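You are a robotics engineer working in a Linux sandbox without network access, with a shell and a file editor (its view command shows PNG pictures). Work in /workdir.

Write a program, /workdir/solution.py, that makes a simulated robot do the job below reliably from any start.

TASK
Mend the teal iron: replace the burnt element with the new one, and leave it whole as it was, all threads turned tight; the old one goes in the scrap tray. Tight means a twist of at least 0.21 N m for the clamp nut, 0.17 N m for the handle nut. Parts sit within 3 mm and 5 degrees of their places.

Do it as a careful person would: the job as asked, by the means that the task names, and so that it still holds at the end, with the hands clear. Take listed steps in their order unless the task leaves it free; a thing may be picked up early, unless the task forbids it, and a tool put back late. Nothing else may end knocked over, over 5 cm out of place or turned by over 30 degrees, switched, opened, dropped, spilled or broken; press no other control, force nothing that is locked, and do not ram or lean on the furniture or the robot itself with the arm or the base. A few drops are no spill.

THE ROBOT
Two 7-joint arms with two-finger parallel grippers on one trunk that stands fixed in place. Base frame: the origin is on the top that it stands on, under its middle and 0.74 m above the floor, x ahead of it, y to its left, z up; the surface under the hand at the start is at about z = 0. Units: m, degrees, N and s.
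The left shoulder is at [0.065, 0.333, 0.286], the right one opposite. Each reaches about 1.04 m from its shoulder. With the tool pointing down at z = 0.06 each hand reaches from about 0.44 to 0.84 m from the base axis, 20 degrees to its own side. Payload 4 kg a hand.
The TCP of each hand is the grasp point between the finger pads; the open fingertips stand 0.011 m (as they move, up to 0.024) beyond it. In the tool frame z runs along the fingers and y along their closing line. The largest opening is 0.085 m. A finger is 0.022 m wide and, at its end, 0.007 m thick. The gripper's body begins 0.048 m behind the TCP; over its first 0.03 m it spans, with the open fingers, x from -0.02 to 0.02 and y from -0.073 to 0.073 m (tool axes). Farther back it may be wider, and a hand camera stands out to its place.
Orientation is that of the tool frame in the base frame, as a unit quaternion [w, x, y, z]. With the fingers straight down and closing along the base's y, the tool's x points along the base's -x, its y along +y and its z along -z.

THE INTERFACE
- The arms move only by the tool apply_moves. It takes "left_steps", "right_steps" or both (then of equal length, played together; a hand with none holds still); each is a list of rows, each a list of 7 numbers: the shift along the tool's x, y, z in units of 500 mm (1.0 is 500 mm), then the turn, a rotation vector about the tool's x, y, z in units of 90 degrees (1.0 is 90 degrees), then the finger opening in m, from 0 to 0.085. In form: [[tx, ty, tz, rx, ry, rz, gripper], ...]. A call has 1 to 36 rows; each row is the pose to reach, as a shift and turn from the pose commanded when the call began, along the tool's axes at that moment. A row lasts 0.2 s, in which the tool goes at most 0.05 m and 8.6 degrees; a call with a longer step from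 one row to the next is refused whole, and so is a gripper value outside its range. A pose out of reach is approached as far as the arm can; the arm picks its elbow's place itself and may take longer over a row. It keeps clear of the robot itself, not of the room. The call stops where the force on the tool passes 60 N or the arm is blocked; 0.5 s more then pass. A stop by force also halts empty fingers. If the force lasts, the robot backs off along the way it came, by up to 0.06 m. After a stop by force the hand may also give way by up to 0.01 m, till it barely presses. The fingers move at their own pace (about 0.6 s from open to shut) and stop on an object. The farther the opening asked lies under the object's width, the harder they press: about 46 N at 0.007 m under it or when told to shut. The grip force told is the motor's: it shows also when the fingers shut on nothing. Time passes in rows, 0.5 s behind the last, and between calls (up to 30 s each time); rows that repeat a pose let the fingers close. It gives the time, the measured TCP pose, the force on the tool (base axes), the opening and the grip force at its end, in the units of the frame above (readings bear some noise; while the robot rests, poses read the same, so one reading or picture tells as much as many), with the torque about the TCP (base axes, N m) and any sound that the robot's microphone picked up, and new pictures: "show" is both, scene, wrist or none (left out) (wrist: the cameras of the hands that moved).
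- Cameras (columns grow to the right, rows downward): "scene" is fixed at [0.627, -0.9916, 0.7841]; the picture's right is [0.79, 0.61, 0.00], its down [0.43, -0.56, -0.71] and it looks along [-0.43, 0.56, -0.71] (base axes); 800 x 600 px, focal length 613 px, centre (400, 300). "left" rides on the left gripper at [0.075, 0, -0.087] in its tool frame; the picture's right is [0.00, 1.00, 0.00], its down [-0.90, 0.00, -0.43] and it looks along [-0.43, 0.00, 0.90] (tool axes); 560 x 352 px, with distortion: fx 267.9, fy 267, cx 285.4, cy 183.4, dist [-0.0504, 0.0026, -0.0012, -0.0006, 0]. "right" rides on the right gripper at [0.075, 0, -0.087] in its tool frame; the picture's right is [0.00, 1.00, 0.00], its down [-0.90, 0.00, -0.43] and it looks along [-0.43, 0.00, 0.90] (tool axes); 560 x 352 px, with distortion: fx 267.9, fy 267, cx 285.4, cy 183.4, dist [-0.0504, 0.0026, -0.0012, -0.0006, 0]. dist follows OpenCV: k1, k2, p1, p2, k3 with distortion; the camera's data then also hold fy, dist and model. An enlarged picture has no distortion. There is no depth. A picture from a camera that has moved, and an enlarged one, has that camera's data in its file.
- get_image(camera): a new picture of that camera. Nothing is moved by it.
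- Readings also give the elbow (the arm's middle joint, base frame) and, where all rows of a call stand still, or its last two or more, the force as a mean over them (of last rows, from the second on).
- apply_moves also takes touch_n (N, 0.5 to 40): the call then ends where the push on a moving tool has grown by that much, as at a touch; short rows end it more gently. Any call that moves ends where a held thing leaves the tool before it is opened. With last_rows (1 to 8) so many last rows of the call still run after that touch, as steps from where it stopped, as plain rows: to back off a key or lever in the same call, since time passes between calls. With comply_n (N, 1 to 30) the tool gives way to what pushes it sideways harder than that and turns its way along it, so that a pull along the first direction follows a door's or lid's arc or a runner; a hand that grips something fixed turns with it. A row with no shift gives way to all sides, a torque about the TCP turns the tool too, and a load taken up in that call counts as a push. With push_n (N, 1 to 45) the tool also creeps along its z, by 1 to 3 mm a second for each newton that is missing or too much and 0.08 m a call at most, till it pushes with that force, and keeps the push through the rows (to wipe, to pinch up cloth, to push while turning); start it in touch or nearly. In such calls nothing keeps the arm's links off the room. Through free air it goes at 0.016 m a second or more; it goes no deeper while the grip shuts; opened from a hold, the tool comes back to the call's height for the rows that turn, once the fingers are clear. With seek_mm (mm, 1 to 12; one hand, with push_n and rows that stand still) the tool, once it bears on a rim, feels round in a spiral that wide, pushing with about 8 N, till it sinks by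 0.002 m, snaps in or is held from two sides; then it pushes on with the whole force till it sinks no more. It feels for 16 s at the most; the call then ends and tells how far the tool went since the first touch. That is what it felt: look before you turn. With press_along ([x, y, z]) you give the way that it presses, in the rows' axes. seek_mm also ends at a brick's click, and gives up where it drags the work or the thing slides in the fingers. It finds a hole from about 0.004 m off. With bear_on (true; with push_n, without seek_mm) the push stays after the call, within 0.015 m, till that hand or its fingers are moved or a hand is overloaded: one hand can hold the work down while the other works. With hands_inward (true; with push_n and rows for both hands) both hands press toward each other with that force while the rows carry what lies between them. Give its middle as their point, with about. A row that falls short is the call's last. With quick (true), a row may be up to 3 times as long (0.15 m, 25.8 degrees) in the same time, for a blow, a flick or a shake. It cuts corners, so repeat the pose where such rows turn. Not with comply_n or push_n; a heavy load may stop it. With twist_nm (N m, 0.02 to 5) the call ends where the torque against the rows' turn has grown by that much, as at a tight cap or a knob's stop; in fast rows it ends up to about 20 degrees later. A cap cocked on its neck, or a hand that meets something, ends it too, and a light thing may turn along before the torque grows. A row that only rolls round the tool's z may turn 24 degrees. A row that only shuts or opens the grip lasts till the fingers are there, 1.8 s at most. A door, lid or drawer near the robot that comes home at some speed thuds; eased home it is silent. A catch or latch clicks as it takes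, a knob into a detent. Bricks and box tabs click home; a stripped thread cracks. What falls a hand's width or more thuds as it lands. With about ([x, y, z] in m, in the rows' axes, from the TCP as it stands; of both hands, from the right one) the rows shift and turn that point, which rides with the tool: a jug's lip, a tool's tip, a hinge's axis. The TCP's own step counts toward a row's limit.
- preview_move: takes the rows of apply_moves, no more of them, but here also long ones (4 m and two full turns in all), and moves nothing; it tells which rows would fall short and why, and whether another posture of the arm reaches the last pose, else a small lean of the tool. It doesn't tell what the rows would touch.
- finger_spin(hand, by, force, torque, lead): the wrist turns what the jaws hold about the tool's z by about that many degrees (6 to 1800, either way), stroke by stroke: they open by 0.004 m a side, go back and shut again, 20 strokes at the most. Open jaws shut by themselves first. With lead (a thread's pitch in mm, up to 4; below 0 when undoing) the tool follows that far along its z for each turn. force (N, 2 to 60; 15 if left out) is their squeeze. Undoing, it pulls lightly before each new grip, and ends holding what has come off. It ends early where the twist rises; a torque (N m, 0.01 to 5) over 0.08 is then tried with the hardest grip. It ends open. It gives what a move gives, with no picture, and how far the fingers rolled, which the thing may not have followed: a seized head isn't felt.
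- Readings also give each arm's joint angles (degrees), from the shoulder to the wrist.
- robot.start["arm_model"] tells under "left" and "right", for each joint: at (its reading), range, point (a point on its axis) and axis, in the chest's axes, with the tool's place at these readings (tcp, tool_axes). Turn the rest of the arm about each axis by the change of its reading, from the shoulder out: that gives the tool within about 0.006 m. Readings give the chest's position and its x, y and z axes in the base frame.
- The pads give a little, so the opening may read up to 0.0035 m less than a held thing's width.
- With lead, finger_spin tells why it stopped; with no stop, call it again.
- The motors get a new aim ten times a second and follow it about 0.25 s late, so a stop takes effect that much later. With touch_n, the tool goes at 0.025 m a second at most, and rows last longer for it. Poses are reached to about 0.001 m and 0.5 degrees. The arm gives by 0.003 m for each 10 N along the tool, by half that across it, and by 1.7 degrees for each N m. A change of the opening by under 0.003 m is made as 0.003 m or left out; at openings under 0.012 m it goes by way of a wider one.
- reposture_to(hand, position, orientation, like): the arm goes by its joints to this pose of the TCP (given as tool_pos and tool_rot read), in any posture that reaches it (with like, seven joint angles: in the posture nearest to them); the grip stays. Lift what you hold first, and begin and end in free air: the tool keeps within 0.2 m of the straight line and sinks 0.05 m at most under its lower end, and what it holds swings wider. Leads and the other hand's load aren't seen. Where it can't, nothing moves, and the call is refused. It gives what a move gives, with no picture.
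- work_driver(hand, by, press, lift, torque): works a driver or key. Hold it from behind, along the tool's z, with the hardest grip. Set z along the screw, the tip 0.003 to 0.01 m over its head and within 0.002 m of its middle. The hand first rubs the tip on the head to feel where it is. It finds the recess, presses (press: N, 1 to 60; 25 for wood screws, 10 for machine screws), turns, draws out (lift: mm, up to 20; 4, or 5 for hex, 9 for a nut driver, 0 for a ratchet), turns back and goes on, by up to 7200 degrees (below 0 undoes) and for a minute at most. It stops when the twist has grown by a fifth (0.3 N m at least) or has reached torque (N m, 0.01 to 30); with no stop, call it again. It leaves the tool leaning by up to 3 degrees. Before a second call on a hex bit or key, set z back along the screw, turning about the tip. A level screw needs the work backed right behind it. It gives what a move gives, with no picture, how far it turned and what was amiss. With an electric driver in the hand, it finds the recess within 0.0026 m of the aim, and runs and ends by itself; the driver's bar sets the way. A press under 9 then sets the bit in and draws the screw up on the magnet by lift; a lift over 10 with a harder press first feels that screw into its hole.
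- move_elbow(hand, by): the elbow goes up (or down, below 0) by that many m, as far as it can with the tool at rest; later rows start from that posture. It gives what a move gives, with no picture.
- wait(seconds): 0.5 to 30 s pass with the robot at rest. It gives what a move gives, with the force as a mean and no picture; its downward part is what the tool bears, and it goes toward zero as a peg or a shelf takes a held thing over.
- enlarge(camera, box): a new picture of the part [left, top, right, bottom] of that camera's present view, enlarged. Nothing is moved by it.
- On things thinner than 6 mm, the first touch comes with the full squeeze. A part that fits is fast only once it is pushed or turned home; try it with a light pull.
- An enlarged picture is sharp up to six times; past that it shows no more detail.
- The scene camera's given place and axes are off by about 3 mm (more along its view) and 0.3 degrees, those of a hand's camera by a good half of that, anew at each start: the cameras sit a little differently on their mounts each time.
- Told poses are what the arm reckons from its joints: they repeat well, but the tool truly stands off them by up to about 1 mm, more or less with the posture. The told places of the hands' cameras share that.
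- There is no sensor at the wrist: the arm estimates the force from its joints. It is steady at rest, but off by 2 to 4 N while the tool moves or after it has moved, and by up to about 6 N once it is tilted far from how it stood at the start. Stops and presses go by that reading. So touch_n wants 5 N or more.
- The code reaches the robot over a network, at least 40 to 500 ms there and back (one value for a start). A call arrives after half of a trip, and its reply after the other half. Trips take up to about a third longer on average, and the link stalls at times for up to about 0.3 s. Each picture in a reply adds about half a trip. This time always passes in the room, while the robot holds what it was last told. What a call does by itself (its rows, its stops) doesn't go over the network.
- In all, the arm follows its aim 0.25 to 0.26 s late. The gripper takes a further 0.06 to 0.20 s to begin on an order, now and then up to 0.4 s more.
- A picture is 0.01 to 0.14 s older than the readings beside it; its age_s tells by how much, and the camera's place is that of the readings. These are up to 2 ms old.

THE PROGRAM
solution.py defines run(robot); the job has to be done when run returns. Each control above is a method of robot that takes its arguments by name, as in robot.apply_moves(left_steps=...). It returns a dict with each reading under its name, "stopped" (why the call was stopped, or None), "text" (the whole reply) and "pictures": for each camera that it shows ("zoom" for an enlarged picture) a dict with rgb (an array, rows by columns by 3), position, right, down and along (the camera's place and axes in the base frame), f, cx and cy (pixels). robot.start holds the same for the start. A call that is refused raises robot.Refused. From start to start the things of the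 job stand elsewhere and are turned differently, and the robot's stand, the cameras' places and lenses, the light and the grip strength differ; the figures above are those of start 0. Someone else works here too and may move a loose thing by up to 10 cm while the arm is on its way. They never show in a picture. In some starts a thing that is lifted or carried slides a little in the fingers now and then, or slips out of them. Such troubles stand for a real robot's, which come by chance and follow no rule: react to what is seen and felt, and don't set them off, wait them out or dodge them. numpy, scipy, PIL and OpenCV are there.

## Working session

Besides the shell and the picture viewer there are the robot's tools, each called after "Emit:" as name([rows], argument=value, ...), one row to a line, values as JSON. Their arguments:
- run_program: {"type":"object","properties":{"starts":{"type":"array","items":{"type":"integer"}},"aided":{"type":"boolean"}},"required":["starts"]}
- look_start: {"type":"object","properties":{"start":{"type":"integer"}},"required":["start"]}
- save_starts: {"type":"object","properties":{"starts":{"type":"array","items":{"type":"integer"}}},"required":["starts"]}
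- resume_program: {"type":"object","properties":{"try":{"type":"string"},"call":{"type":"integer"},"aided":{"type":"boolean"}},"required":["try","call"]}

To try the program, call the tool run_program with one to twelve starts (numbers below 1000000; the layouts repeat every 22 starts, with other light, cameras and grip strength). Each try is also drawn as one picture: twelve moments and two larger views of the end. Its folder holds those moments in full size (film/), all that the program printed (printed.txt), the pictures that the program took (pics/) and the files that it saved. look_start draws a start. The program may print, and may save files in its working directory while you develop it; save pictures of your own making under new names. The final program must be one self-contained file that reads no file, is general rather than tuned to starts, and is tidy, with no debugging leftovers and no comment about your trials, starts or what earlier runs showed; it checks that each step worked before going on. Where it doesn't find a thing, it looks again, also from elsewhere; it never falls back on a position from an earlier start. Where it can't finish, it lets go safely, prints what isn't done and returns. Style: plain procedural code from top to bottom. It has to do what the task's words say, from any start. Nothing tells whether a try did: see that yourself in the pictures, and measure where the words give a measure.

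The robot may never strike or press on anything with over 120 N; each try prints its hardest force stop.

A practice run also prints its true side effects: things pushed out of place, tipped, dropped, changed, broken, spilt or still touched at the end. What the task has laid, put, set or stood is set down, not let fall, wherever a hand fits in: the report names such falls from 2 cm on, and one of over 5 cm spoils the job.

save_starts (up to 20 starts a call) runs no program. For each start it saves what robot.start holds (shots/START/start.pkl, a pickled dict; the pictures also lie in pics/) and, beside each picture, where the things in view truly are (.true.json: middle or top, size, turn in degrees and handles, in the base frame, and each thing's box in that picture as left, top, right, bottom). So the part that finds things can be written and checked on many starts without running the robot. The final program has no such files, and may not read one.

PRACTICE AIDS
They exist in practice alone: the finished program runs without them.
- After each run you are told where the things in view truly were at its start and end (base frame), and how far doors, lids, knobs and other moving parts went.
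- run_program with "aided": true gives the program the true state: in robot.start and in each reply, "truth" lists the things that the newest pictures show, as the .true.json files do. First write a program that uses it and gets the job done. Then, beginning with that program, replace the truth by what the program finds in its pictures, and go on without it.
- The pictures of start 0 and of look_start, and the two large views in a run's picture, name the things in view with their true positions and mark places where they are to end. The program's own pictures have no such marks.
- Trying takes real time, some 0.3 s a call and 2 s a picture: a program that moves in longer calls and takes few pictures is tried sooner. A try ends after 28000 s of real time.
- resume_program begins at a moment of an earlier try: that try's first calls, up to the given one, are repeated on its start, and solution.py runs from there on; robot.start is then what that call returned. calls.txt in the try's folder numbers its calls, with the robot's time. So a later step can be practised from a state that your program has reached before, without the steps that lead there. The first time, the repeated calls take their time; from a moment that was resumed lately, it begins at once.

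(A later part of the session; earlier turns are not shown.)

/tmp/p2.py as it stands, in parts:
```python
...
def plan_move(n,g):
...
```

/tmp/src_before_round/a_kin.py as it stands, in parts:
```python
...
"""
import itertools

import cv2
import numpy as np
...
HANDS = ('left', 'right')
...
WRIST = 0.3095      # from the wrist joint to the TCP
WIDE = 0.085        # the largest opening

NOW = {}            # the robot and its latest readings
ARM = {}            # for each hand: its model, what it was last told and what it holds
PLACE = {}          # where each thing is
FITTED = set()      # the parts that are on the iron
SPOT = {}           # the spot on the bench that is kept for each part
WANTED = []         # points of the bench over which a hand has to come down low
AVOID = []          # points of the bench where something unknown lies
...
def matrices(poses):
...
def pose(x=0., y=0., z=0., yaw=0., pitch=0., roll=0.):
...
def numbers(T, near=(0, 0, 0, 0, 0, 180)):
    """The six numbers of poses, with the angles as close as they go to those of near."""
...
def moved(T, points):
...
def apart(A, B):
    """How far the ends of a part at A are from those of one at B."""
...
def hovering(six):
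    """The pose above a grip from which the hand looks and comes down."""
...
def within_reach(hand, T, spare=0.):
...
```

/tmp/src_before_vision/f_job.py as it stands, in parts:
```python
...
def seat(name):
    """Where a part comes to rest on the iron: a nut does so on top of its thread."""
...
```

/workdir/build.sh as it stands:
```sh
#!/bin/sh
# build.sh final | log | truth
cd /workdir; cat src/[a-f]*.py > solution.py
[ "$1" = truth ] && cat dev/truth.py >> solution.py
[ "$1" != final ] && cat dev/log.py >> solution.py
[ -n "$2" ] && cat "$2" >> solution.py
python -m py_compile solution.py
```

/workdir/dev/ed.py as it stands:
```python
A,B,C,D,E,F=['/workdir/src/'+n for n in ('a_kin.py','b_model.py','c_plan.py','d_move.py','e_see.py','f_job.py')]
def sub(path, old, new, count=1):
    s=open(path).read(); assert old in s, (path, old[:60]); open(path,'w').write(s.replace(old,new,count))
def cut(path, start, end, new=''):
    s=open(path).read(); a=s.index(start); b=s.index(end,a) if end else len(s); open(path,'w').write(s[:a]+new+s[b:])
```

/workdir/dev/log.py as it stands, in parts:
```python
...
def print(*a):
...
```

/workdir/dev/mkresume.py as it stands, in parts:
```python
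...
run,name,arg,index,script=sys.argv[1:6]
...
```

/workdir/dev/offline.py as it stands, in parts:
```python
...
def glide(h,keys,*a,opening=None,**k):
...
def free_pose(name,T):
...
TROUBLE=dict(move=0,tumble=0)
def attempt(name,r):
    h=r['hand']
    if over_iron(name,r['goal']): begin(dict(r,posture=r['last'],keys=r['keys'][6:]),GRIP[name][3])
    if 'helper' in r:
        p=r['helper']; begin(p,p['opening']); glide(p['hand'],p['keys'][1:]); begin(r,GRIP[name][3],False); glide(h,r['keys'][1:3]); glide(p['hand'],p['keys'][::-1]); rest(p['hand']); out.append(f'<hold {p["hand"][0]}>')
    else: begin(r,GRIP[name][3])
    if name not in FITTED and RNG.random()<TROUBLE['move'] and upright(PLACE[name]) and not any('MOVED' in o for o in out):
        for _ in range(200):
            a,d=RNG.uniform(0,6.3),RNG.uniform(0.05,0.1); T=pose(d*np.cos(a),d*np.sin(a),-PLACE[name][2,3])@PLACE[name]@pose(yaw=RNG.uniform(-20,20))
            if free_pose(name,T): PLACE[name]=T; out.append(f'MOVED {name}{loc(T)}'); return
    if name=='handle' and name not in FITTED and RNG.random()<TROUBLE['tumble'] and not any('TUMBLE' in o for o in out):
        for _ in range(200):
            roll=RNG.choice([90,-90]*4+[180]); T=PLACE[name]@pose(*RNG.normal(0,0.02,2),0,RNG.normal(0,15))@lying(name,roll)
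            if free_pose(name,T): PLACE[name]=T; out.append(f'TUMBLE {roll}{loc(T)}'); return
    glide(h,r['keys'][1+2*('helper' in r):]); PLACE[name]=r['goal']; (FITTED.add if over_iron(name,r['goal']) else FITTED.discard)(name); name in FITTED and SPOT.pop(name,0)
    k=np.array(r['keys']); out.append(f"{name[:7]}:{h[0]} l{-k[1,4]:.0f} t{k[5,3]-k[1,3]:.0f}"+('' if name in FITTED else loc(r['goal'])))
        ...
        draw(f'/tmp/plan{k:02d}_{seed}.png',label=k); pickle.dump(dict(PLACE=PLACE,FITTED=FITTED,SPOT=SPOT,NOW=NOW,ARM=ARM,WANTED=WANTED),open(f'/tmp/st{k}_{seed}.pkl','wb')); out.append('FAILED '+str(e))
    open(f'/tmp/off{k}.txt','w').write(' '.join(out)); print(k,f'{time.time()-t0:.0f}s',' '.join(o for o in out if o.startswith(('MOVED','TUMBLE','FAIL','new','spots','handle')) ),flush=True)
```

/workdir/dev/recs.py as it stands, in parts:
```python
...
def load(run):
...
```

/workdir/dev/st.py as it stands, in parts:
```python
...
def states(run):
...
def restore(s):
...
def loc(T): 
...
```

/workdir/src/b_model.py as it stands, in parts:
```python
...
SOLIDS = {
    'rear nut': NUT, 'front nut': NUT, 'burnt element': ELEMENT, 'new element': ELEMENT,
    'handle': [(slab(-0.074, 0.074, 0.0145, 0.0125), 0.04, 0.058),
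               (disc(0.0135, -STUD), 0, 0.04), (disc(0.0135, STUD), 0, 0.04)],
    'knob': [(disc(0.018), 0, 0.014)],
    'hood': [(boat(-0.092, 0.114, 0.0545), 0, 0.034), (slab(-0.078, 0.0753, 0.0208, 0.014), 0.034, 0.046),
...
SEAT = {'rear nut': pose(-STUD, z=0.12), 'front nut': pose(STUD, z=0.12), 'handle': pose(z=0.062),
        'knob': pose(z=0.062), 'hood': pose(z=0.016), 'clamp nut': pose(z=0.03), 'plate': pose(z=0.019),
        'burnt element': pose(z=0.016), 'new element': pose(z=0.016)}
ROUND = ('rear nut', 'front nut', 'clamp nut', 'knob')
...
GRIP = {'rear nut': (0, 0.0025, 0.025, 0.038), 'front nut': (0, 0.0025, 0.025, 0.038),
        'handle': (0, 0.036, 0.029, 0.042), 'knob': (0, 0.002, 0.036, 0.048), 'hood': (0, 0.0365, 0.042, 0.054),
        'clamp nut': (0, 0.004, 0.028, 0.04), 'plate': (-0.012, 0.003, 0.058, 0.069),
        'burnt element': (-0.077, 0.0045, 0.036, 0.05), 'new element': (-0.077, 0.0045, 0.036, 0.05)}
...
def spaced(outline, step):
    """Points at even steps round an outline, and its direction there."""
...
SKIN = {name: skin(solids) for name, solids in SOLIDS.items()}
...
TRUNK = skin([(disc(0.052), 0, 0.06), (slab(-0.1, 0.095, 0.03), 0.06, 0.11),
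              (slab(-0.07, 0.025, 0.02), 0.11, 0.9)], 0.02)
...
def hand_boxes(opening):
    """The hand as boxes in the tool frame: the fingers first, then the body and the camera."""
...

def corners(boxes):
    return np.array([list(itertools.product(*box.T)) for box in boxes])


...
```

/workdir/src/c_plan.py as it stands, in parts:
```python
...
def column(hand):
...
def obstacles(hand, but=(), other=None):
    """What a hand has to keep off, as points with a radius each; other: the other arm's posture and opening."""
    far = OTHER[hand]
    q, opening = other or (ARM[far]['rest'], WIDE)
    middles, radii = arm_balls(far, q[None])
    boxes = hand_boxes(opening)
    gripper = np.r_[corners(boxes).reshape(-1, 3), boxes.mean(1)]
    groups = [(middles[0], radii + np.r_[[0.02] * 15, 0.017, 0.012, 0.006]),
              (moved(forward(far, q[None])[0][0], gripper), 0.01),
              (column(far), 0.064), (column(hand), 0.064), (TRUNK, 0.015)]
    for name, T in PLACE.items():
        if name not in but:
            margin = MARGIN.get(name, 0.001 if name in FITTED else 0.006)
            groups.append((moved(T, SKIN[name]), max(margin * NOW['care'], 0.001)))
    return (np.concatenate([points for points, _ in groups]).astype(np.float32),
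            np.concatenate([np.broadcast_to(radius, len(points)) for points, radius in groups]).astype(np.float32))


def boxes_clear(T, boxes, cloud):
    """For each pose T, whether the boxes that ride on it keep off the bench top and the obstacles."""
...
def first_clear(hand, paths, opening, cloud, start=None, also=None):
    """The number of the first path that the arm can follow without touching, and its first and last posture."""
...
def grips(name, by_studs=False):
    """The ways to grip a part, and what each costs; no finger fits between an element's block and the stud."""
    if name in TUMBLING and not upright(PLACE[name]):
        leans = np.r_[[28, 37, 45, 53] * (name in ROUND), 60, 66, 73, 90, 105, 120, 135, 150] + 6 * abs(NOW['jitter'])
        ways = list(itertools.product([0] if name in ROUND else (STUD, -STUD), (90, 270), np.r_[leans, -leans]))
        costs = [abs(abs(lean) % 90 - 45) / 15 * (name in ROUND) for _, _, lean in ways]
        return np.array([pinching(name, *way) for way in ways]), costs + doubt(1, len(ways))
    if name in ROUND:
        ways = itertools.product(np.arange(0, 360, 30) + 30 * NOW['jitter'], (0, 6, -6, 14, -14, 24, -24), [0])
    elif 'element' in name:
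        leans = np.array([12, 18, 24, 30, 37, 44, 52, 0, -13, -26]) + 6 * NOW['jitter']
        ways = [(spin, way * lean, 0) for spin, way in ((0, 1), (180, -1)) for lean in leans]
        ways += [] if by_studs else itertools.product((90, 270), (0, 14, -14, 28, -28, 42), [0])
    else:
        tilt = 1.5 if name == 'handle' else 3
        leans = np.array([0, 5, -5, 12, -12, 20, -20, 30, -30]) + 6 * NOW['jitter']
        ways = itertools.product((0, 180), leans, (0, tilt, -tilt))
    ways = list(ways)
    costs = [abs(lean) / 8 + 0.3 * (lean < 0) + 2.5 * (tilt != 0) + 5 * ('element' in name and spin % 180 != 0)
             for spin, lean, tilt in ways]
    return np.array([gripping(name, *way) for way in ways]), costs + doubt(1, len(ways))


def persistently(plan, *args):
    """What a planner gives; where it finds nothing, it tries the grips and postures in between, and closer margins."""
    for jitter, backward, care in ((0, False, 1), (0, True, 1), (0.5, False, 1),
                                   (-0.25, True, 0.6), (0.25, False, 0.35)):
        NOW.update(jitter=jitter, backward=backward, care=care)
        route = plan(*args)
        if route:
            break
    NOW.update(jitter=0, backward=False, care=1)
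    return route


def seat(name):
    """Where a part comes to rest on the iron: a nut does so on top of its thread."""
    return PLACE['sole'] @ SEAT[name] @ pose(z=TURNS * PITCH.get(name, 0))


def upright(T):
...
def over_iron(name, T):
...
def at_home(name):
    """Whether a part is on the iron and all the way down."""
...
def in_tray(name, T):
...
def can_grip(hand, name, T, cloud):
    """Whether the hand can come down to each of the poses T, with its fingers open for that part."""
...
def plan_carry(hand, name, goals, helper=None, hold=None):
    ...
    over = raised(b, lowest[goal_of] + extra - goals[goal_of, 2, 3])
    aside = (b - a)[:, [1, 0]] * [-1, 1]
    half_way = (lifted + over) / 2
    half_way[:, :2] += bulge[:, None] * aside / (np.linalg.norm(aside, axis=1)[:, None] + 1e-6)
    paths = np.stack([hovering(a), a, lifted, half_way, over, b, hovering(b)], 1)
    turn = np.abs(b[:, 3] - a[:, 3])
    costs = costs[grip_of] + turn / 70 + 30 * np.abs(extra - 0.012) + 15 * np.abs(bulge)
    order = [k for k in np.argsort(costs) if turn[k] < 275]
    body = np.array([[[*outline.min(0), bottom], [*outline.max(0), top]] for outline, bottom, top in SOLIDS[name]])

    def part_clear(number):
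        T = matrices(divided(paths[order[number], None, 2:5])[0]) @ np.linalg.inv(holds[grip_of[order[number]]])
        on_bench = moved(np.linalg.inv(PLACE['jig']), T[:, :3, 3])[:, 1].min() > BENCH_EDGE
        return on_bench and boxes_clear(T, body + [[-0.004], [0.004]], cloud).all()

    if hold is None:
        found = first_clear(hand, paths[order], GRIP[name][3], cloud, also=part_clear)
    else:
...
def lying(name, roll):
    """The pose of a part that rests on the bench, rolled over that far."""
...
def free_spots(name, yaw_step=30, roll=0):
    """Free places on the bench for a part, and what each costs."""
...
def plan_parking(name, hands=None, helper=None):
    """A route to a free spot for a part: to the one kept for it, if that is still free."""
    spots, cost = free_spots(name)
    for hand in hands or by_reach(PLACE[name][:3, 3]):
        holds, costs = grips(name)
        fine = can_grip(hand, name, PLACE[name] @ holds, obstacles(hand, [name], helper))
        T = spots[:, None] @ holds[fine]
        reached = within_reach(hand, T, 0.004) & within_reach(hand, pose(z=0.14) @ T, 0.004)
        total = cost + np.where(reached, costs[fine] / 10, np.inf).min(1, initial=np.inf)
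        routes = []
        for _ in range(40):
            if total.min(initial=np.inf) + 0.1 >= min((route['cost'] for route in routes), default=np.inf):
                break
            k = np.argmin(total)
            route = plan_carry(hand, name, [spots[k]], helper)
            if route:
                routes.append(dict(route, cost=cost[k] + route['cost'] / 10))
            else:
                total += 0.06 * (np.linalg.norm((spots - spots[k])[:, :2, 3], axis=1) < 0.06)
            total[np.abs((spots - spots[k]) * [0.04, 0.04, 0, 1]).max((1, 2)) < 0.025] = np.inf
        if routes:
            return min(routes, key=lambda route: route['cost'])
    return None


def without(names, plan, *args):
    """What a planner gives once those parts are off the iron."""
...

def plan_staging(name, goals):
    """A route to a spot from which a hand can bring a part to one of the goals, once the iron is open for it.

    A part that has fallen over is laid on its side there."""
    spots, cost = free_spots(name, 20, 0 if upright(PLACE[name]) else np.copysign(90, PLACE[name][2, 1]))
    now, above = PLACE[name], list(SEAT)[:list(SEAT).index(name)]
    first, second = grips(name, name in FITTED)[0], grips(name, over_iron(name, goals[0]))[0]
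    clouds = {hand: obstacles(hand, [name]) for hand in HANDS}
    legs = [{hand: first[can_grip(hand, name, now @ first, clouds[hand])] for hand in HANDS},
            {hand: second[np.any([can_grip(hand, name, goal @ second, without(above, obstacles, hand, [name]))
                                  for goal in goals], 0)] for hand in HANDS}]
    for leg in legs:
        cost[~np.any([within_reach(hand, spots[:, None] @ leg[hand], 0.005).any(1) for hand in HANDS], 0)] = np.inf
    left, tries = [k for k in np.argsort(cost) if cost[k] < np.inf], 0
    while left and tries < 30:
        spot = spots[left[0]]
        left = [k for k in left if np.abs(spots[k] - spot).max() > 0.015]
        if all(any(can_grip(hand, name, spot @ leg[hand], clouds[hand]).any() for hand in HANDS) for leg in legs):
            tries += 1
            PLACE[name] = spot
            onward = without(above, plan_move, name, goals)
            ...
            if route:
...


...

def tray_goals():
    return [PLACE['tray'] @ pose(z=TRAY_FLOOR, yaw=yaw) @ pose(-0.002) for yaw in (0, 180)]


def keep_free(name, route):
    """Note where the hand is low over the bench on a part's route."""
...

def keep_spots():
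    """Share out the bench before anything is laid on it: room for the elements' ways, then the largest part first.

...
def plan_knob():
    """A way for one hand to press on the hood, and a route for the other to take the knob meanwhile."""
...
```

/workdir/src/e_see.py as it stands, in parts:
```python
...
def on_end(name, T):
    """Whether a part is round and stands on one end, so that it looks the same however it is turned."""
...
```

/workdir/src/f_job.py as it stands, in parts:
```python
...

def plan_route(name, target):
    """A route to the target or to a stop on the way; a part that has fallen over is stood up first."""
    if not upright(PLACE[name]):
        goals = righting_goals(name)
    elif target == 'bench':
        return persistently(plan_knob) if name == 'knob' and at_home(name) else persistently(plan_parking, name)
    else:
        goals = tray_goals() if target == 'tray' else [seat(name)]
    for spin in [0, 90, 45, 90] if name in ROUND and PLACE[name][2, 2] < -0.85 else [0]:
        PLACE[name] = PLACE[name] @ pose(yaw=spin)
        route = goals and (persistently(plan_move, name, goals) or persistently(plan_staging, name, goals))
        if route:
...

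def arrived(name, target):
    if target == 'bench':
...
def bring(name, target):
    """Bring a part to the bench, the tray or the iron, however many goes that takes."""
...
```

```bash
cd /workdir; rm -rf /tmp/src_before2; cp -r src /tmp/src_before2; cat > /tmp/e1.py <<'EOF'
exec(open('/workdir/dev/ed.py').read())
sub(A,"import itertools\n","import itertools\nimport time\n")
# finer boxes for a carried part
sub(B,'''def corners(boxes):''','''def part_boxes(name):
    """A part as boxes in its own frame, a few along each prism, with some room to spare."""
    boxes = []
    for outline, bottom, top in SOLIDS[name]:
        rim = spaced(outline, 0.003)[0]
        for some in np.array_split(rim[np.argsort(rim[:, 0])], int(np.ptp(rim[:, 0]) / 0.035) + 1):
            boxes.append([[*some.min(0), bottom], [*some.max(0), top]])
    return np.array(boxes) + [[-0.004], [0.004]]


def corners(boxes):''')
sub(C,'''    body = np.array([[[*outline.min(0), bottom], [*outline.max(0), top]] for outline, bottom, top in SOLIDS[name]])
''','''    body = part_boxes(name)
''')
sub(C,"boxes_clear(T, body + [[-0.004], [0.004]], cloud)","boxes_clear(T, body, cloud)")
sub(C,"              (column(far), 0.064), (column(hand), 0.064), (TRUNK, 0.015)]","              (np.r_[column(far), column(hand)], 0.05 + 0.014 * NOW['care']), (TRUNK, 0.015)]")
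cut(C,'def persistently','def seat','''def overdue():
    return time.process_time() > NOW['until']


def persistently(plan, *args):
    """What a planner gives; where it finds nothing in time, it tries the grips in between, and closer margins."""
    for jitter, backward, care in ((0, False, 1), (0, True, 1), (0.5, False, 1),
                                   (-0.25, True, 0.6), (0.25, False, 0.35)):
        NOW.update(jitter=jitter, backward=backward, care=care, until=time.process_time() + PATIENCE)
        route = plan(*args)
        if route:
            break
    NOW.update(jitter=0, backward=False, care=1, until=np.inf)
    return route


''')
sub(A,"WIDE = 0.085        # the largest opening\n","WIDE = 0.085        # the largest opening\nPATIENCE = 45       # the seconds that one search for a route may take\n")
sub(C,"            if total.min(initial=np.inf) + 0.1 >= min((route['cost'] for route in routes), default=np.inf):\n",
      "            best = min((route['cost'] for route in routes), default=np.inf)\n            if total.min(initial=np.inf) + 0.1 >= best or overdue():\n")
cut(C,'def plan_staging','def tray_goals','''def usable(hand, name, T, holds):
    """Those of the holds in which an arm can come down to a part at T."""
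    cloud = obstacles(hand, [name])
    holds = holds[can_grip(hand, name, T @ holds, cloud)]
    paths = [[hovering(six), six] for six in numbers(T @ holds)]
    return holds[[first_clear(hand, [path], GRIP[name][3], cloud) is not None for path in paths]]


def plan_staging(name, goals):
    """A route to a spot from which a hand can bring a part to one of the goals, once the iron is open for it.

    A part that has fallen over is laid on its side there."""
    now, above = PLACE[name], list(SEAT)[:list(SEAT).index(name)]
    roll = 0 if upright(now) else np.copysign(90, now[2, 1] + 0.1)
    first, second = grips(name, name in FITTED)[0], grips(name, over_iron(name, goals[0]))[0]
    first, second = (holds[(pose(roll=roll) @ holds)[:, 2, 2] < -0.2] for holds in (first, second))
    legs = [{hand: usable(hand, name, now, first) for hand in HANDS},
            {hand: second[np.any([can_grip(hand, name, goal @ second, without(above, obstacles, hand, [name]))
                                  for goal in goals], 0)] for hand in HANDS}]
    if not all(any(map(len, leg.values())) for leg in legs):
        return None
    spots, cost = free_spots(name, 20, roll)
    for leg in legs:
        cost[~np.any([within_reach(hand, spots[:, None] @ leg[hand], 0.005).any(1) for hand in HANDS], 0)] = np.inf
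    clouds, tries = {hand: obstacles(hand, [name]) for hand in HANDS}, 0
    while cost.min(initial=np.inf) < np.inf and tries < 30 and not overdue():
        spot = spots[np.argmin(cost)]
        cost[np.abs(spots - spot).max((1, 2)) < 0.015] = np.inf
        if all(any(can_grip(hand, name, spot @ leg[hand], clouds[hand]).any() for hand in HANDS) for leg in legs):
            tries += 1
            PLACE[name] = spot
            onward = without(above, plan_move, name, goals)
            PLACE[name] = now
            route = onward and plan_move(name, [spot])
            if route:
                return route
            cost += 0.03 * (np.abs((spots - spot) * [0.06, 0.06, 0, 1]).max((1, 2)) < 0.04)
    return None


def plan_righting(name):
    """A route that stands a fallen part up where a leaning hand has room, or else lays it on its side for that."""
    spots, cost = free_spots(name)
    holds, clouds, goals = grips(name)[0], {hand: obstacles(hand, [name]) for hand in HANDS}, []
    for spot in spots[np.argsort(cost)[::5]]:
        if len(goals) < 30 and all(apart(spot, goal) > 0.04 for goal in goals):
            goals += [spot] * any(can_grip(hand, name, spot @ holds, clouds[hand]).any() for hand in HANDS)
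    if not goals:
        return None
    route = plan_move(name, goals) or plan_staging(name, goals)
    for _ in range(7):
        if not route and on_end(name, PLACE[name]):
            PLACE[name] = PLACE[name] @ pose(yaw=135)
            route = plan_staging(name, goals)
    return route


def plan_shifting(name):
    """A route that takes a fallen part, just as it lies, to a spot with more room round it."""
    spots, cost = free_spots(name, 45, numbers(PLACE[name])[5])
    lows = np.concatenate([moved(T, SKIN[other]) for other, T in PLACE.items() if other != name])
    cost -= 8 * np.minimum(cKDTree(lows[lows[:, 2] > 0.02, :2]).query(spots[:, :2, 3])[0], 0.1)
    while not overdue() and cost.min(initial=np.inf) < np.inf:
        near = np.linalg.norm((spots - spots[np.argmin(cost)])[:, :2, 3], axis=1)
        route = apart(spots[np.argmin(cost)], PLACE[name]) > 0.04 and plan_move(name, spots[near < 0.001])
        if route:
            return route
        cost[near < 0.03] = np.inf
    return None


''')
EOF
python /tmp/e1.py; grep -n "righting_goals\|keep_free" src/*.py
```

```text
src/c_plan.py:459:def keep_free(name, route):
src/c_plan.py:476:            keep_free(name, route)
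src/f_job.py:233:        goals = righting_goals(name)
src/f_job.py:254:            keep_free(name, route)
```

```bash
cd /workdir; cat > /tmp/e2.py <<'EOF'
exec(open('/workdir/dev/ed.py').read())
sub(C,"free_spots(name, 45, numbers(PLACE[name])[5])","free_spots(name, 45, 90 * round(numbers(PLACE[name])[5] / 90))")
sub(C,"        leans = np.r_[[28, 37, 45, 53] * (name in ROUND), 60, 66, 73, 90, 105, 120, 135, 150] + 6 * abs(NOW['jitter'])\n",
      "        leans = np.r_[[28, 37, 45, 53] * (name in ROUND), 60, 66, 73, 90:181:15] + 6 * abs(NOW['jitter'])\n")
cut(C,'def keep_free','def keep_spots','''def room_taken(name, route):
    """The points over which the hand is low at the ends of a part's route."""
    hand = np.concatenate([np.linspace(box[:4], box[4:], 3).reshape(-1, 3) for box in corners(hand_boxes(GRIP[name][3]))])
    hand = moved(matrices(route['keys'][[1, 5]]), hand).reshape(-1, 3)
    return hand[hand[:, 2] < 0.07]


''')
sub(C,"            keep_free(name, route)\n","            WANTED.extend(room_taken(name, route)[:, :2])\n")
cut(F,'def plan_route','def arrived','''def plan_route(name, target):
    """A route to the target or to a stop on the way; a part that has fallen over is stood up first."""
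    if not upright(PLACE[name]):
        return plan_righting(name)
    if target == 'bench':
        return plan_knob() if name == 'knob' and at_home(name) else plan_parking(name)
    goals = tray_goals() if target == 'tray' else [seat(name)]
    return plan_move(name, goals) or plan_staging(name, goals)


''')
EOF
grep -n "def plan_route" -A32 src/f_job.py | head -5
```

```text
230:def plan_route(name, target):
231-    """A route to the target or to a stop on the way; a part that has fallen over is stood up first."""
232-    if not upright(PLACE[name]):
233-        goals = righting_goals(name)
234-    elif target == 'bench':
```

```bash
cd /workdir; python - <<'EOF'
s=open('/tmp/e2.py').read()
a=s.index("cut(F,'def plan_route'")
s=s[:a]+'''cut(F,'def plan_route','def arrived',\'\'\'def plan_route(name, target, rounds=5):
    """A route to the target or to a stop on the way; a part that has fallen over is stood up first."""
    if not upright(PLACE[name]):
        plans = [(plan_righting, name), (plan_shifting, name)]
    elif target == 'bench':
        plans = [(plan_knob,) if name == 'knob' and at_home(name) else (plan_parking, name)]
    else:
        goals = tray_goals() if target == 'tray' else [seat(name)]
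        plans = [(plan_move, name, goals), (plan_staging, name, goals)]
    return next(filter(None, (persistently(*plan, rounds=rounds) for plan in plans)), None)


def clear_way(name, target):
    """Lay another part elsewhere if it is what keeps this one from its target; tell whether there was one."""
    loose = [other for other in SEAT if other != name and other not in FITTED and not in_tray(other, PLACE[other])]
    for other in sorted(loose, key=lambda other: np.linalg.norm((PLACE[other] - PLACE[name])[:2, 3])):
        T = PLACE.pop(other)
        SPOT.pop(other, None)
        route = plan_route(name, target, 1)
        PLACE[other] = T
        if route and upright(T):
            AVOID.append(np.r_[room_taken(name, route), moved(route['goal'], SKIN[name])])
            route = persistently(plan_parking, other, rounds=2)
            AVOID.pop()
            if route and apart(route['goal'], T) > 0.02:
                attempt(other, route)
                return True
    return False


\'\'\')
sub(C,"def persistently(plan, *args):","def persistently(plan, *args, rounds=5):")
sub(C,"(-0.25, True, 0.6), (0.25, False, 0.35)):","(-0.25, True, 0.6), (0.25, False, 0.35))[:rounds]:")
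sub(F,"care=1, troubles=0)","care=1, until=np.inf, troubles=0)")
sub('/workdir/dev/st.py',"NOW.setdefault('care',1);","NOW.setdefault('care',1); NOW['until']=np.inf;")
sub('/workdir/dev/offline.py',"care=1,troubles=0)","care=1,troubles=0,until=np.inf)")
'''
open('/tmp/e2.py','w').write(s)
EOF
python /tmp/e2.py; cat dev/mkresume.py; cat > /tmp/p5.py <<'EOF'
exec(open('/workdir/dev/offline.py').read().split("if __name__")[0])
RNG=np.random.default_rng(0)
for k,name in (('046','clamp nut'),('21_11','plate'),('13_13','plate'),('17_13','hood'),('15_13','new element')):
    restore(states('046_start58')[-2] if k=='046' else pickle.load(open(f'/tmp/st{k}.pkl','rb'))); out=[]; t=time.time()
    try: bring(name,'iron')
    except Trouble as e: out.append('FAILED '+str(e))
    print(k,f'{time.time()-t:.0f}s',out,flush=True)
EOF
timeout 570 python /tmp/p5.py
```

```text
# mkresume.py run name arg [index] script : build a solution that restores a logged state and runs script's experiment()
import sys,pickle,base64,zlib,os
exec(open('/workdir/dev/st.py').read())
run,name,arg,index,script=sys.argv[1:6]
S=[s for s in states(run) if s['name']==name and (arg=='-' or arg in s['args'])]
print([s['n'] for s in S]); s=S[int(index)]
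import glob; start=pickle.load(open(sorted(glob.glob(f'/workdir/runs/*_{run.split("_")[1]}/start.pkl'))[-1],'rb'))
pics={c:dict({k:v for k,v in p.items() if k!='rgb'},shape=p['rgb'].shape) for c,p in start['pictures'].items()}
blob=base64.b64encode(zlib.compress(pickle.dumps((s,pics)))).decode()
open('/tmp/res.py','w').write(f'''
import base64, zlib
def run(robot):
    s, pics = pickle.loads(zlib.decompress(base64.b64decode("{blob}")))
    for k in ('PLACE','FITTED','SPOT','ARM','NOW'): globals()[k].update(s[k])
    WANTED[:] = s['WANTED']; NOW.update(robot.start, robot=robot); DEV['n'] = s['n']
    robot.start['pictures'] = {{c: dict(p, rgb=np.zeros(p['shape'], np.uint8)) for c, p in pics.items()}}
    try: experiment()
    except Exception: log(traceback.format_exc()); builtins.print(traceback.format_exc()[-900:])
'''+open(script).read())
os.system('/workdir/build.sh log /tmp/res.py'); print('resume at call',s['n'])
046 6s ['clamp n:l l45 t-90(0.18,-0.09,0)', 'clamp n:r l-37 t-0(0.16,-0.15,-0)', 'clamp n:r l-0 t0']
21_11 1s ['FAILED the plate has no way to the iron']
13_13 1s ['plate:r l18 t17(-0.02,0.14,0)', 'plate:r l-0 t0']
17_13 1s ['hood:r l-22 t-11']
15_13 115s ['new ele:l l14 t-109(0.25,-0.07,0)', 'new ele:r l30 t0']
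```

```bash
cd /workdir; python - <<'EOF'
exec(open('/workdir/dev/ed.py').read())
O='/workdir/dev/offline.py'
sub(O,"    glide(h,r['keys'][1+2*('helper' in r):])","""    if name in ROUND and upright(PLACE[name]) and RNG.random()<TROUBLE['tumble']/6 and not any('ROLLED' in o for o in out):
        for _ in range(200):
            roll=RNG.choice([90,180,0]); f=RNG.random(); p=(1-f)*PLACE[name][:2,3]+f*r['goal'][:2,3]+RNG.normal(0,0.04,2); T=pose(*p,0,RNG.uniform(0,360))@lying(name,roll)
            if free_pose(name,T) and (np.linalg.inv(PLACE['leaflet'])@T)[1,3]<-0.11: PLACE[name]=T; FITTED.discard(name); out.append(f'ROLLED {name} {roll}{loc(T)}'); return
    glide(h,r['keys'][1+2*('helper' in r):])""")
sub(O,"('MOVED','TUMBLE','FAIL','new','spots','handle')","('MOVED','TUMBLE','FAIL','ROLLED','spots')")
EOF
export OMP_NUM_THREADS=1 OPENBLAS_NUM_THREADS=1
(python dev/offline.py 21 0.12 0.9 0 2 4 6 8 10 12 14 16 18 20 > /tmp/o1.txt 2>&1 &) ; timeout 570 python dev/offline.py 21 0.12 0.9 1 3 5 7 9 11 13 15 17 19 21 > /tmp/o2.txt 2>&1; cat /tmp/o1.txt /tmp/o2.txt
```

```text
0 36s spots 17s ROLLED rear nut 0(-0.33,0.02,55) TUMBLE 90(-0.17,0.18,10)
1 104s spots 9s ROLLED knob 180(0.04,-0.12,83) MOVED new element(0.23,0.00,24) TUMBLE 180(0.06,0.14,-17)
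3 18s spots 4s ROLLED front nut 90(-0.14,0.01,-88) MOVED rear nut(-0.17,-0.15,-6)
5 55s spots 6s TUMBLE 90(0.02,0.16,4)
7 84s spots 6s MOVED plate(0.29,0.13,26) TUMBLE 180(-0.02,-0.14,-4)
9 160s spots 103s ROLLED rear nut 90(0.14,0.16,104) MOVED handle(0.28,0.03,-74) TUMBLE 90(0.23,0.01,-91)
11 139s spots 6s TUMBLE 180(-0.04,-0.12,-1)
```

```bash
cd /workdir; export OMP_NUM_THREADS=1 OPENBLAS_NUM_THREADS=1; timeout 400 python dev/offline.py 21 0.12 0.9 13 15 17 19 21 > /tmp/o3.txt 2>&1; cat /tmp/o1.txt /tmp/o3.txt; for k in 1 7 11; do cat /tmp/off$k.txt; echo; done
```

```text
0 36s spots 17s ROLLED rear nut 0(-0.33,0.02,55) TUMBLE 90(-0.17,0.18,10)
13 50s spots 30s MOVED handle(0.08,-0.15,0) TUMBLE -90(0.10,-0.16,-0)
15 339s spots 6s ROLLED rear nut 90(-0.16,0.09,174) MOVED new element(0.30,-0.02,134) FAILED the new element has no way to the iron
spots 9s [rear  r l-0 s140] rear nu:r l-0 t0(-0.16,0.06,0) [front r l-0 s140] front n:r l-0 t0(0.08,-0.13,0) handle:r l-0 t0(0.07,0.12,0) <hold l> ROLLED knob 180(0.04,-0.12,83) knob:r l45 t-103(0.16,-0.14,-20) knob:l l-45 t0(0.26,-0.15,-20) hood:r l-0 t0(-0.12,0.15,0) [clamp r l-0 s120] clamp n:r l-0 t0(-0.06,-0.13,0) plate:r l-0 t0(0.23,0.09,0) burnt e:r l-18 t114(-0.25,0.01,114) MOVED new element(0.23,0.00,24) new ele:r l12 t-24 plate:r l-0 t-0 clamp n:r l-0 t0 [clamp r l-0 s120] hood:r l-0 t0 knob:r l-0 t20 TUMBLE 180(0.06,0.14,-17) handle:r l45 t137(0.17,0.06,120) handle:r l-30 t-30(0.18,0.15,90) handle:r l-5 t-90 front n:r l-0 t0 [front r l-0 s140] rear nu:r l-0 t0 [rear  r l-0 s140]
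spots 6s [rear  r l-0 s140] rear nu:r l-0 t0(-0.11,-0.12,0) [front r l-0 s140] front n:r l-0 t0(0.13,-0.13,0) handle:r l-0 t0(0.00,-0.13,0) <hold l> knob:r l-0 t0(-0.05,0.13,0) hood:r l-0 t0(0.11,0.15,0) [clamp r l-0 s120] clamp n:r l-0 t0(-0.11,0.13,0) plate:r l-0 t30(0.23,0.06,30) burnt e:r l12 t-96(-0.20,0.00,-96) new ele:r l12 t170 MOVED plate(0.29,0.13,26) plate:r l-5 t-26 clamp n:r l-0 t0 [clamp r l-0 s120] hood:r l-0 t0 knob:r l-0 t-0 TUMBLE 180(-0.02,-0.14,-4) handle:r l-30 t104(0.15,0.06,100) handle:r l-30 t-40(0.21,0.12,60) handle:r l5 t-60 front n:r l-0 t0 [front r l-0 s140] rear nu:r l-0 t0 [rear  r l-0 s140]
spots 6s [rear  r l-0 s140] rear nu:r l-0 t0(0.12,0.15,0) [front r l-0 s140] front n:r l-0 t0(0.16,-0.11,0) handle:r l-0 t0(0.00,-0.13,0) <hold l> knob:r l-0 t0(-0.18,-0.10,0) hood:r l-0 t0(0.25,0.11,0) [clamp r l-0 s120] clamp n:r l-0 t0(-0.11,0.15,0) plate:r l-0 t0(0.00,0.14,0) burnt e:r l-18 t-119(-0.23,0.05,-119) new ele:r l12 t174 plate:r l-0 t0 clamp n:r l-0 t0 [clamp r l-0 s120] hood:r l-0 t0 knob:r l-0 t-0 TUMBLE 180(-0.04,-0.12,-1) handle:r l-30 t-99(0.23,0.06,-100) handle:r l-30 t100(-0.08,-0.15,0) handle:r l-0 t0 front n:r l-0 t0 [front r l-0 s140] rear nu:r l-0 t0 [rear  r l-0 s140]
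```

```bash
cd /workdir; cat /tmp/o1.txt; ps aux | grep offline | head; cat /tmp/off15.txt
```

```text
0 36s spots 17s ROLLED rear nut 0(-0.33,0.02,55) TUMBLE 90(-0.17,0.18,10)
2 1189s spots 55s ROLLED knob 180(0.11,0.11,-175) TUMBLE 90(0.01,-0.10,8) MOVED plate(0.14,0.15,-14) FAILED the plate has no way to the iron
4 46s spots 7s ROLLED rear nut 180(-0.12,-0.17,114) TUMBLE -90(-0.03,-0.15,5)
6 24s spots 6s ROLLED clamp nut 90(0.10,-0.16,-118) MOVED clamp nut(0.01,-0.12,-135) TUMBLE 90(-0.21,-0.11,10)
agent    13993  0.0  0.0   4320  2660 ?        S    21:23   0:00 grep offline
spots 6s [rear  r l-0 s140] ROLLED rear nut 90(-0.16,0.09,174) rear nu:r l-0 t126(-0.26,0.21,-60) rear nu:r l-37 t-90(-0.30,0.21,-150) [front r l-0 s140] front n:r l-6 t0(0.19,-0.11,0) handle:r l-0 t0(0.00,-0.13,0) <hold l> knob:r l-6 t0(-0.13,-0.13,0) hood:r l-5 t0(0.01,0.15,0) [clamp r l-0 s120] clamp n:r l-6 t0(0.13,-0.13,0) plate:r l-0 t0(-0.21,0.13,0) burnt e:r l-18 t86(-0.24,-0.05,86) MOVED new element(0.30,-0.02,134) FAILED the new element has no way to the iron
```

```bash
cd /workdir; ./build.sh log; awk 'length>120' src/*.py
```

```text
    hand = np.concatenate([np.linspace(box[:4], box[4:], 3).reshape(-1, 3) for box in corners(hand_boxes(GRIP[name][3]))])
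```

Emit:
run_program(starts=[67,68,72], aided=true)

```text
start 67: the program ran to its end; ended at 2236 s after 708 calls; force stops 0; side effects: none; picture: runs/047_start67/film.png
truly, at the start (base frame, m): new element middle [0.339, -0.054, 0.012], turned 162.0 degrees; iron hood middle [0.486, -0.275, 0.039], turned 135.0 degrees; iron handle middle [0.489, -0.278, 0.091], turned 135.0 degrees; heat knob middle [0.489, -0.278, 0.069], turned 135.0 degrees; handle nut middle [0.529, -0.318, 0.127], turned 135.0 degrees; handle nut middle [0.449, -0.238, 0.127], turned 135.0 degrees; scrap tray top [0.657, -0.467, 0.004], turned 159.0 degrees; leaflet middle [0.34, -0.558, 0.133], turned 121.0 degrees; soleplate middle [0.481, -0.27, 0.07], turned 135.0 degrees; blue reel middle [0.261, 0.091, 0.021], turned -45.0 degrees; reel pin middle [0.205, -0.057, 0.044], turned -45.0 degrees; yellow reel middle [0.208, 0.038, 0.021], turned -45.0 degrees
truly, at the end (base frame, m): new element middle [0.486, -0.274, 0.028], turned 134.0 degrees; iron hood middle [0.486, -0.274, 0.039], turned 135.0 degrees; iron handle middle [0.488, -0.275, 0.091], turned 134.0 degrees; heat knob middle [0.488, -0.277, 0.069], turned 133.0 degrees; handle nut middle [0.528, -0.318, 0.127], turned 90.0 degrees; handle nut middle [0.448, -0.236, 0.127], turned 115.0 degrees; burnt element middle [0.66, -0.467, 0.016], turned -111.0 degrees; scrap tray top [0.657, -0.467, 0.004], turned 159.0 degrees
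Trying again, as the new element has slipped out of the fingers.
Trying again, as the right hand met something on its way down.
Trying again, as the fingers did not close on the plate.
Trying again, as the handle has slid in the fingers.
The iron is mended.

start 68: the program ran to its end; ended at 2579 s after 815 calls; force stops 0; side effects: none; picture: runs/047_start68/film.png
truly, at the start (base frame, m): new element middle [0.178, -0.091, 0.012], turned 160.0 degrees; iron hood middle [0.2, -0.338, 0.039], turned 90.0 degrees; iron handle middle [0.2, -0.342, 0.091], turned 90.0 degrees; heat knob middle [0.2, -0.342, 0.069], turned 90.0 degrees; handle nut middle [0.2, -0.399, 0.127], turned 90.0 degrees; handle nut middle [0.2, -0.285, 0.127], turned 90.0 degrees; blue reel middle [0.3, 0.08, 0.021], turned -90.0 degrees; soleplate middle [0.2, -0.33, 0.07], turned 90.0 degrees; scrap tray middle [0.223, -0.569, 0.011], turned 119.0 degrees
truly, at the end (base frame, m): iron hood middle [0.199, -0.337, 0.039], turned 89.0 degrees; iron handle middle [0.2, -0.341, 0.091], turned 89.0 degrees; heat knob middle [0.199, -0.34, 0.069], turned 88.0 degrees; handle nut middle [0.198, -0.397, 0.127], turned 74.0 degrees; handle nut middle [0.2, -0.283, 0.127], turned 69.0 degrees; burnt element middle [0.222, -0.57, 0.016], turned 29.0 degrees; scrap tray top [0.223, -0.569, 0.004], turned 119.0 degrees
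Trying again, as the hood has slipped out of the fingers.
Trying again, as the plate has slipped out of the fingers.
The iron is mended.

start 72: the program ran to its end; ended at 2273 s after 771 calls; force stops 0; side effects: none; picture: runs/047_start72/film.png
truly, at the start (base frame, m): new element middle [0.214, -0.284, 0.012], turned -112.0 degrees; iron hood middle [0.15, -0.538, 0.039], turned 90.0 degrees; iron handle middle [0.15, -0.542, 0.091], turned 90.0 degrees; heat knob middle [0.15, -0.542, 0.069], turned 90.0 degrees; handle nut middle [0.15, -0.599, 0.127], turned 90.0 degrees; handle nut middle [0.15, -0.485, 0.127], turned 90.0 degrees; scrap tray top [0.079, -0.77, 0.004], turned 102.0 degrees; scrap tray middle [0.079, -0.77, 0.011], turned 102.0 degrees; soleplate middle [0.15, -0.53, 0.07], turned 90.0 degrees; leaflet middle [-0.187, -0.542, 0.133], turned 88.0 degrees; grip pillar middle [0.07, -0.93, 0.023], turned -90.0 degrees; brass nut middle [0.14, -0.93, 0.007], turned -90.0 degrees; cockerel latch middle [0.24, -0.94, 0.037], turned 90.0 degrees; red reel middle [0.25, -0.045, 0.021], turned -90.0 degrees; wooden grip middle [-0.015, -0.965, 0.012], turned 90.0 degrees; blue reel middle [0.25, -0.12, 0.021], turned -90.0 degrees
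truly, at the end (base frame, m): iron hood middle [0.149, -0.538, 0.039], turned 90.0 degrees; iron handle middle [0.148, -0.544, 0.091], turned 90.0 degrees; heat knob middle [0.149, -0.543, 0.069], turned 90.0 degrees; handle nut middle [0.149, -0.6, 0.127], turned 62.0 degrees; handle nut middle [0.149, -0.486, 0.127], turned 51.0 degrees; burnt element middle [0.079, -0.77, 0.016], turned 12.0 degrees; scrap tray top [0.079, -0.77, 0.004], turned 102.0 degrees
The iron is mended.
```

```bash
cd /workdir; for r in runs/047_*; do echo $r; grep "@@ calibrate" $r/log.txt | cut -c1-260; grep -n "PRINT" $r/log.txt; done; cat /tmp/o1.txt
```

```text
runs/047_start67
@@ calibrate sole #9 4s None scores [0.72, 0.72, 0.72, 0.72, 0.55, 0.57, 0.39, 0.57, 0.57, 0.57, 0.45, 0.57] [  0.4882  -0.2776   0.     134.8506   0.       0.    ] moved 3.4 err [-0.6  0.2  0. ] yaw -0.1 tilt 0 [ 2.3378  0.534  -1.8972]
@@ calibrate sole #16 3s None scores [0.63, 0.63, 0.5, 0.63, 0.71, 0.71, 0.71, 0.71, 0.67, 0.67, 0.68, 0.68] [  0.4889  -0.2768   0.     134.9548   0.       0.    ] moved 1.2 err [0.1 1.  0. ] yaw -0.0 tilt 0 [ 0.6658 -0.1727 -1.5769]
394:>> PRINT Trying again, as the new element has slipped out of the fingers.
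443:>> PRINT Trying again, as the right hand met something on its way down.
474:>> PRINT Trying again, as the fingers did not close on the plate.
672:>> PRINT Trying again, as the handle has slid in the fingers.
859:>> PRINT The iron is mended.
runs/047_start68
@@ calibrate sole #8 3s None scores [0.56, 0.57, 0.59, 0.59, 0.69, 0.69, 0.69, 0.69, 0.73, 0.73, 0.73, 0.73] [ 0.1981 -0.3423  0.     89.9617  0.      0.    ] moved 9.7 err [-1.9 -1.3  0. ] yaw -0.0 tilt 0 [-0.1471 -0.2912 -0.284 ]
@@ calibrate sole #23 8s None scores [0.6, 0.61, 0.61, 0.61, 0.72, 0.72, 0.72, 0.72, 0.7, 0.7, 0.7, 0.7] [ 0.2    -0.3426  0.     90.0375  0.      0.    ] moved 1.9 err [-0.  -1.6  0. ] yaw 0.0 tilt 0 [-2.832   1.728   0.1355]
282:>> PRINT Trying again, as the hood has slipped out of the fingers.
425:>> PRINT Trying again, as the plate has slipped out of the fingers.
956:>> PRINT The iron is mended.
runs/047_start72
@@ calibrate sole #9 6s None scores [0.71, 0.71, 0.72, 0.72, 0.6, 0.6, 0.6, 0.6, 0.55, 0.54, 0.53, 0.55] [ 0.1504 -0.5413  0.     89.8096  0.      0.    ] moved 18.7 err [ 0.4 -0.3  0. ] yaw -0.2 tilt 0 [-1.3467  0.5443  2.0029]
@@ calibrate sole #16 5s None scores [0.75, 0.75, 0.75, 0.75, 0.68, 0.67, 0.67, 0.68, 0.62, 0.63, 0.42, 0.63] [ 0.1496 -0.5425  0.     89.9055  0.      0.    ] moved 1.5 err [-0.4 -1.5  0. ] yaw -0.1 tilt 0 [-1.7493 -0.8313 -1.7217]
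917:>> PRINT The iron is mended.
0 36s spots 17s ROLLED rear nut 0(-0.33,0.02,55) TUMBLE 90(-0.17,0.18,10)
2 1189s spots 55s ROLLED knob 180(0.11,0.11,-175) TUMBLE 90(0.01,-0.10,8) MOVED plate(0.14,0.15,-14) FAILED the plate has no way to the iron
4 46s spots 7s ROLLED rear nut 180(-0.12,-0.17,114) TUMBLE -90(-0.03,-0.15,5)
6 24s spots 6s ROLLED clamp nut 90(0.10,-0.16,-118) MOVED clamp nut(0.01,-0.12,-135) TUMBLE 90(-0.21,-0.11,10)
8 160s spots 117s MOVED knob(-0.14,-0.16,2) TUMBLE 90(0.35,-0.05,-76) ROLLED front nut 0(0.21,0.21,122)
10 197s spots 14s TUMBLE -90(0.21,-0.15,7) MOVED handle(0.11,0.15,1) FAILED the handle has no way to the iron
12 2748s spots 17s MOVED new element(0.31,-0.02,104) ROLLED clamp nut 180(0.18,0.09,-37) TUMBLE 90(-0.06,-0.12,2) FAILED the handle has no way to the iron
14 331s spots 7s ROLLED front nut 0(0.20,0.04,-131) TUMBLE 180(0.02,-0.16,0) MOVED handle(0.01,0.14,-155)
16 40s spots 16s MOVED hood(0.27,-0.07,-15) TUMBLE 180(-0.02,0.16,-22)
18 68s spots 24s ROLLED front nut 180(0.16,0.09,1)
20 78s spots 40s ROLLED rear nut 0(0.09,0.11,-27) TUMBLE 180(0.21,-0.10,-23)
```

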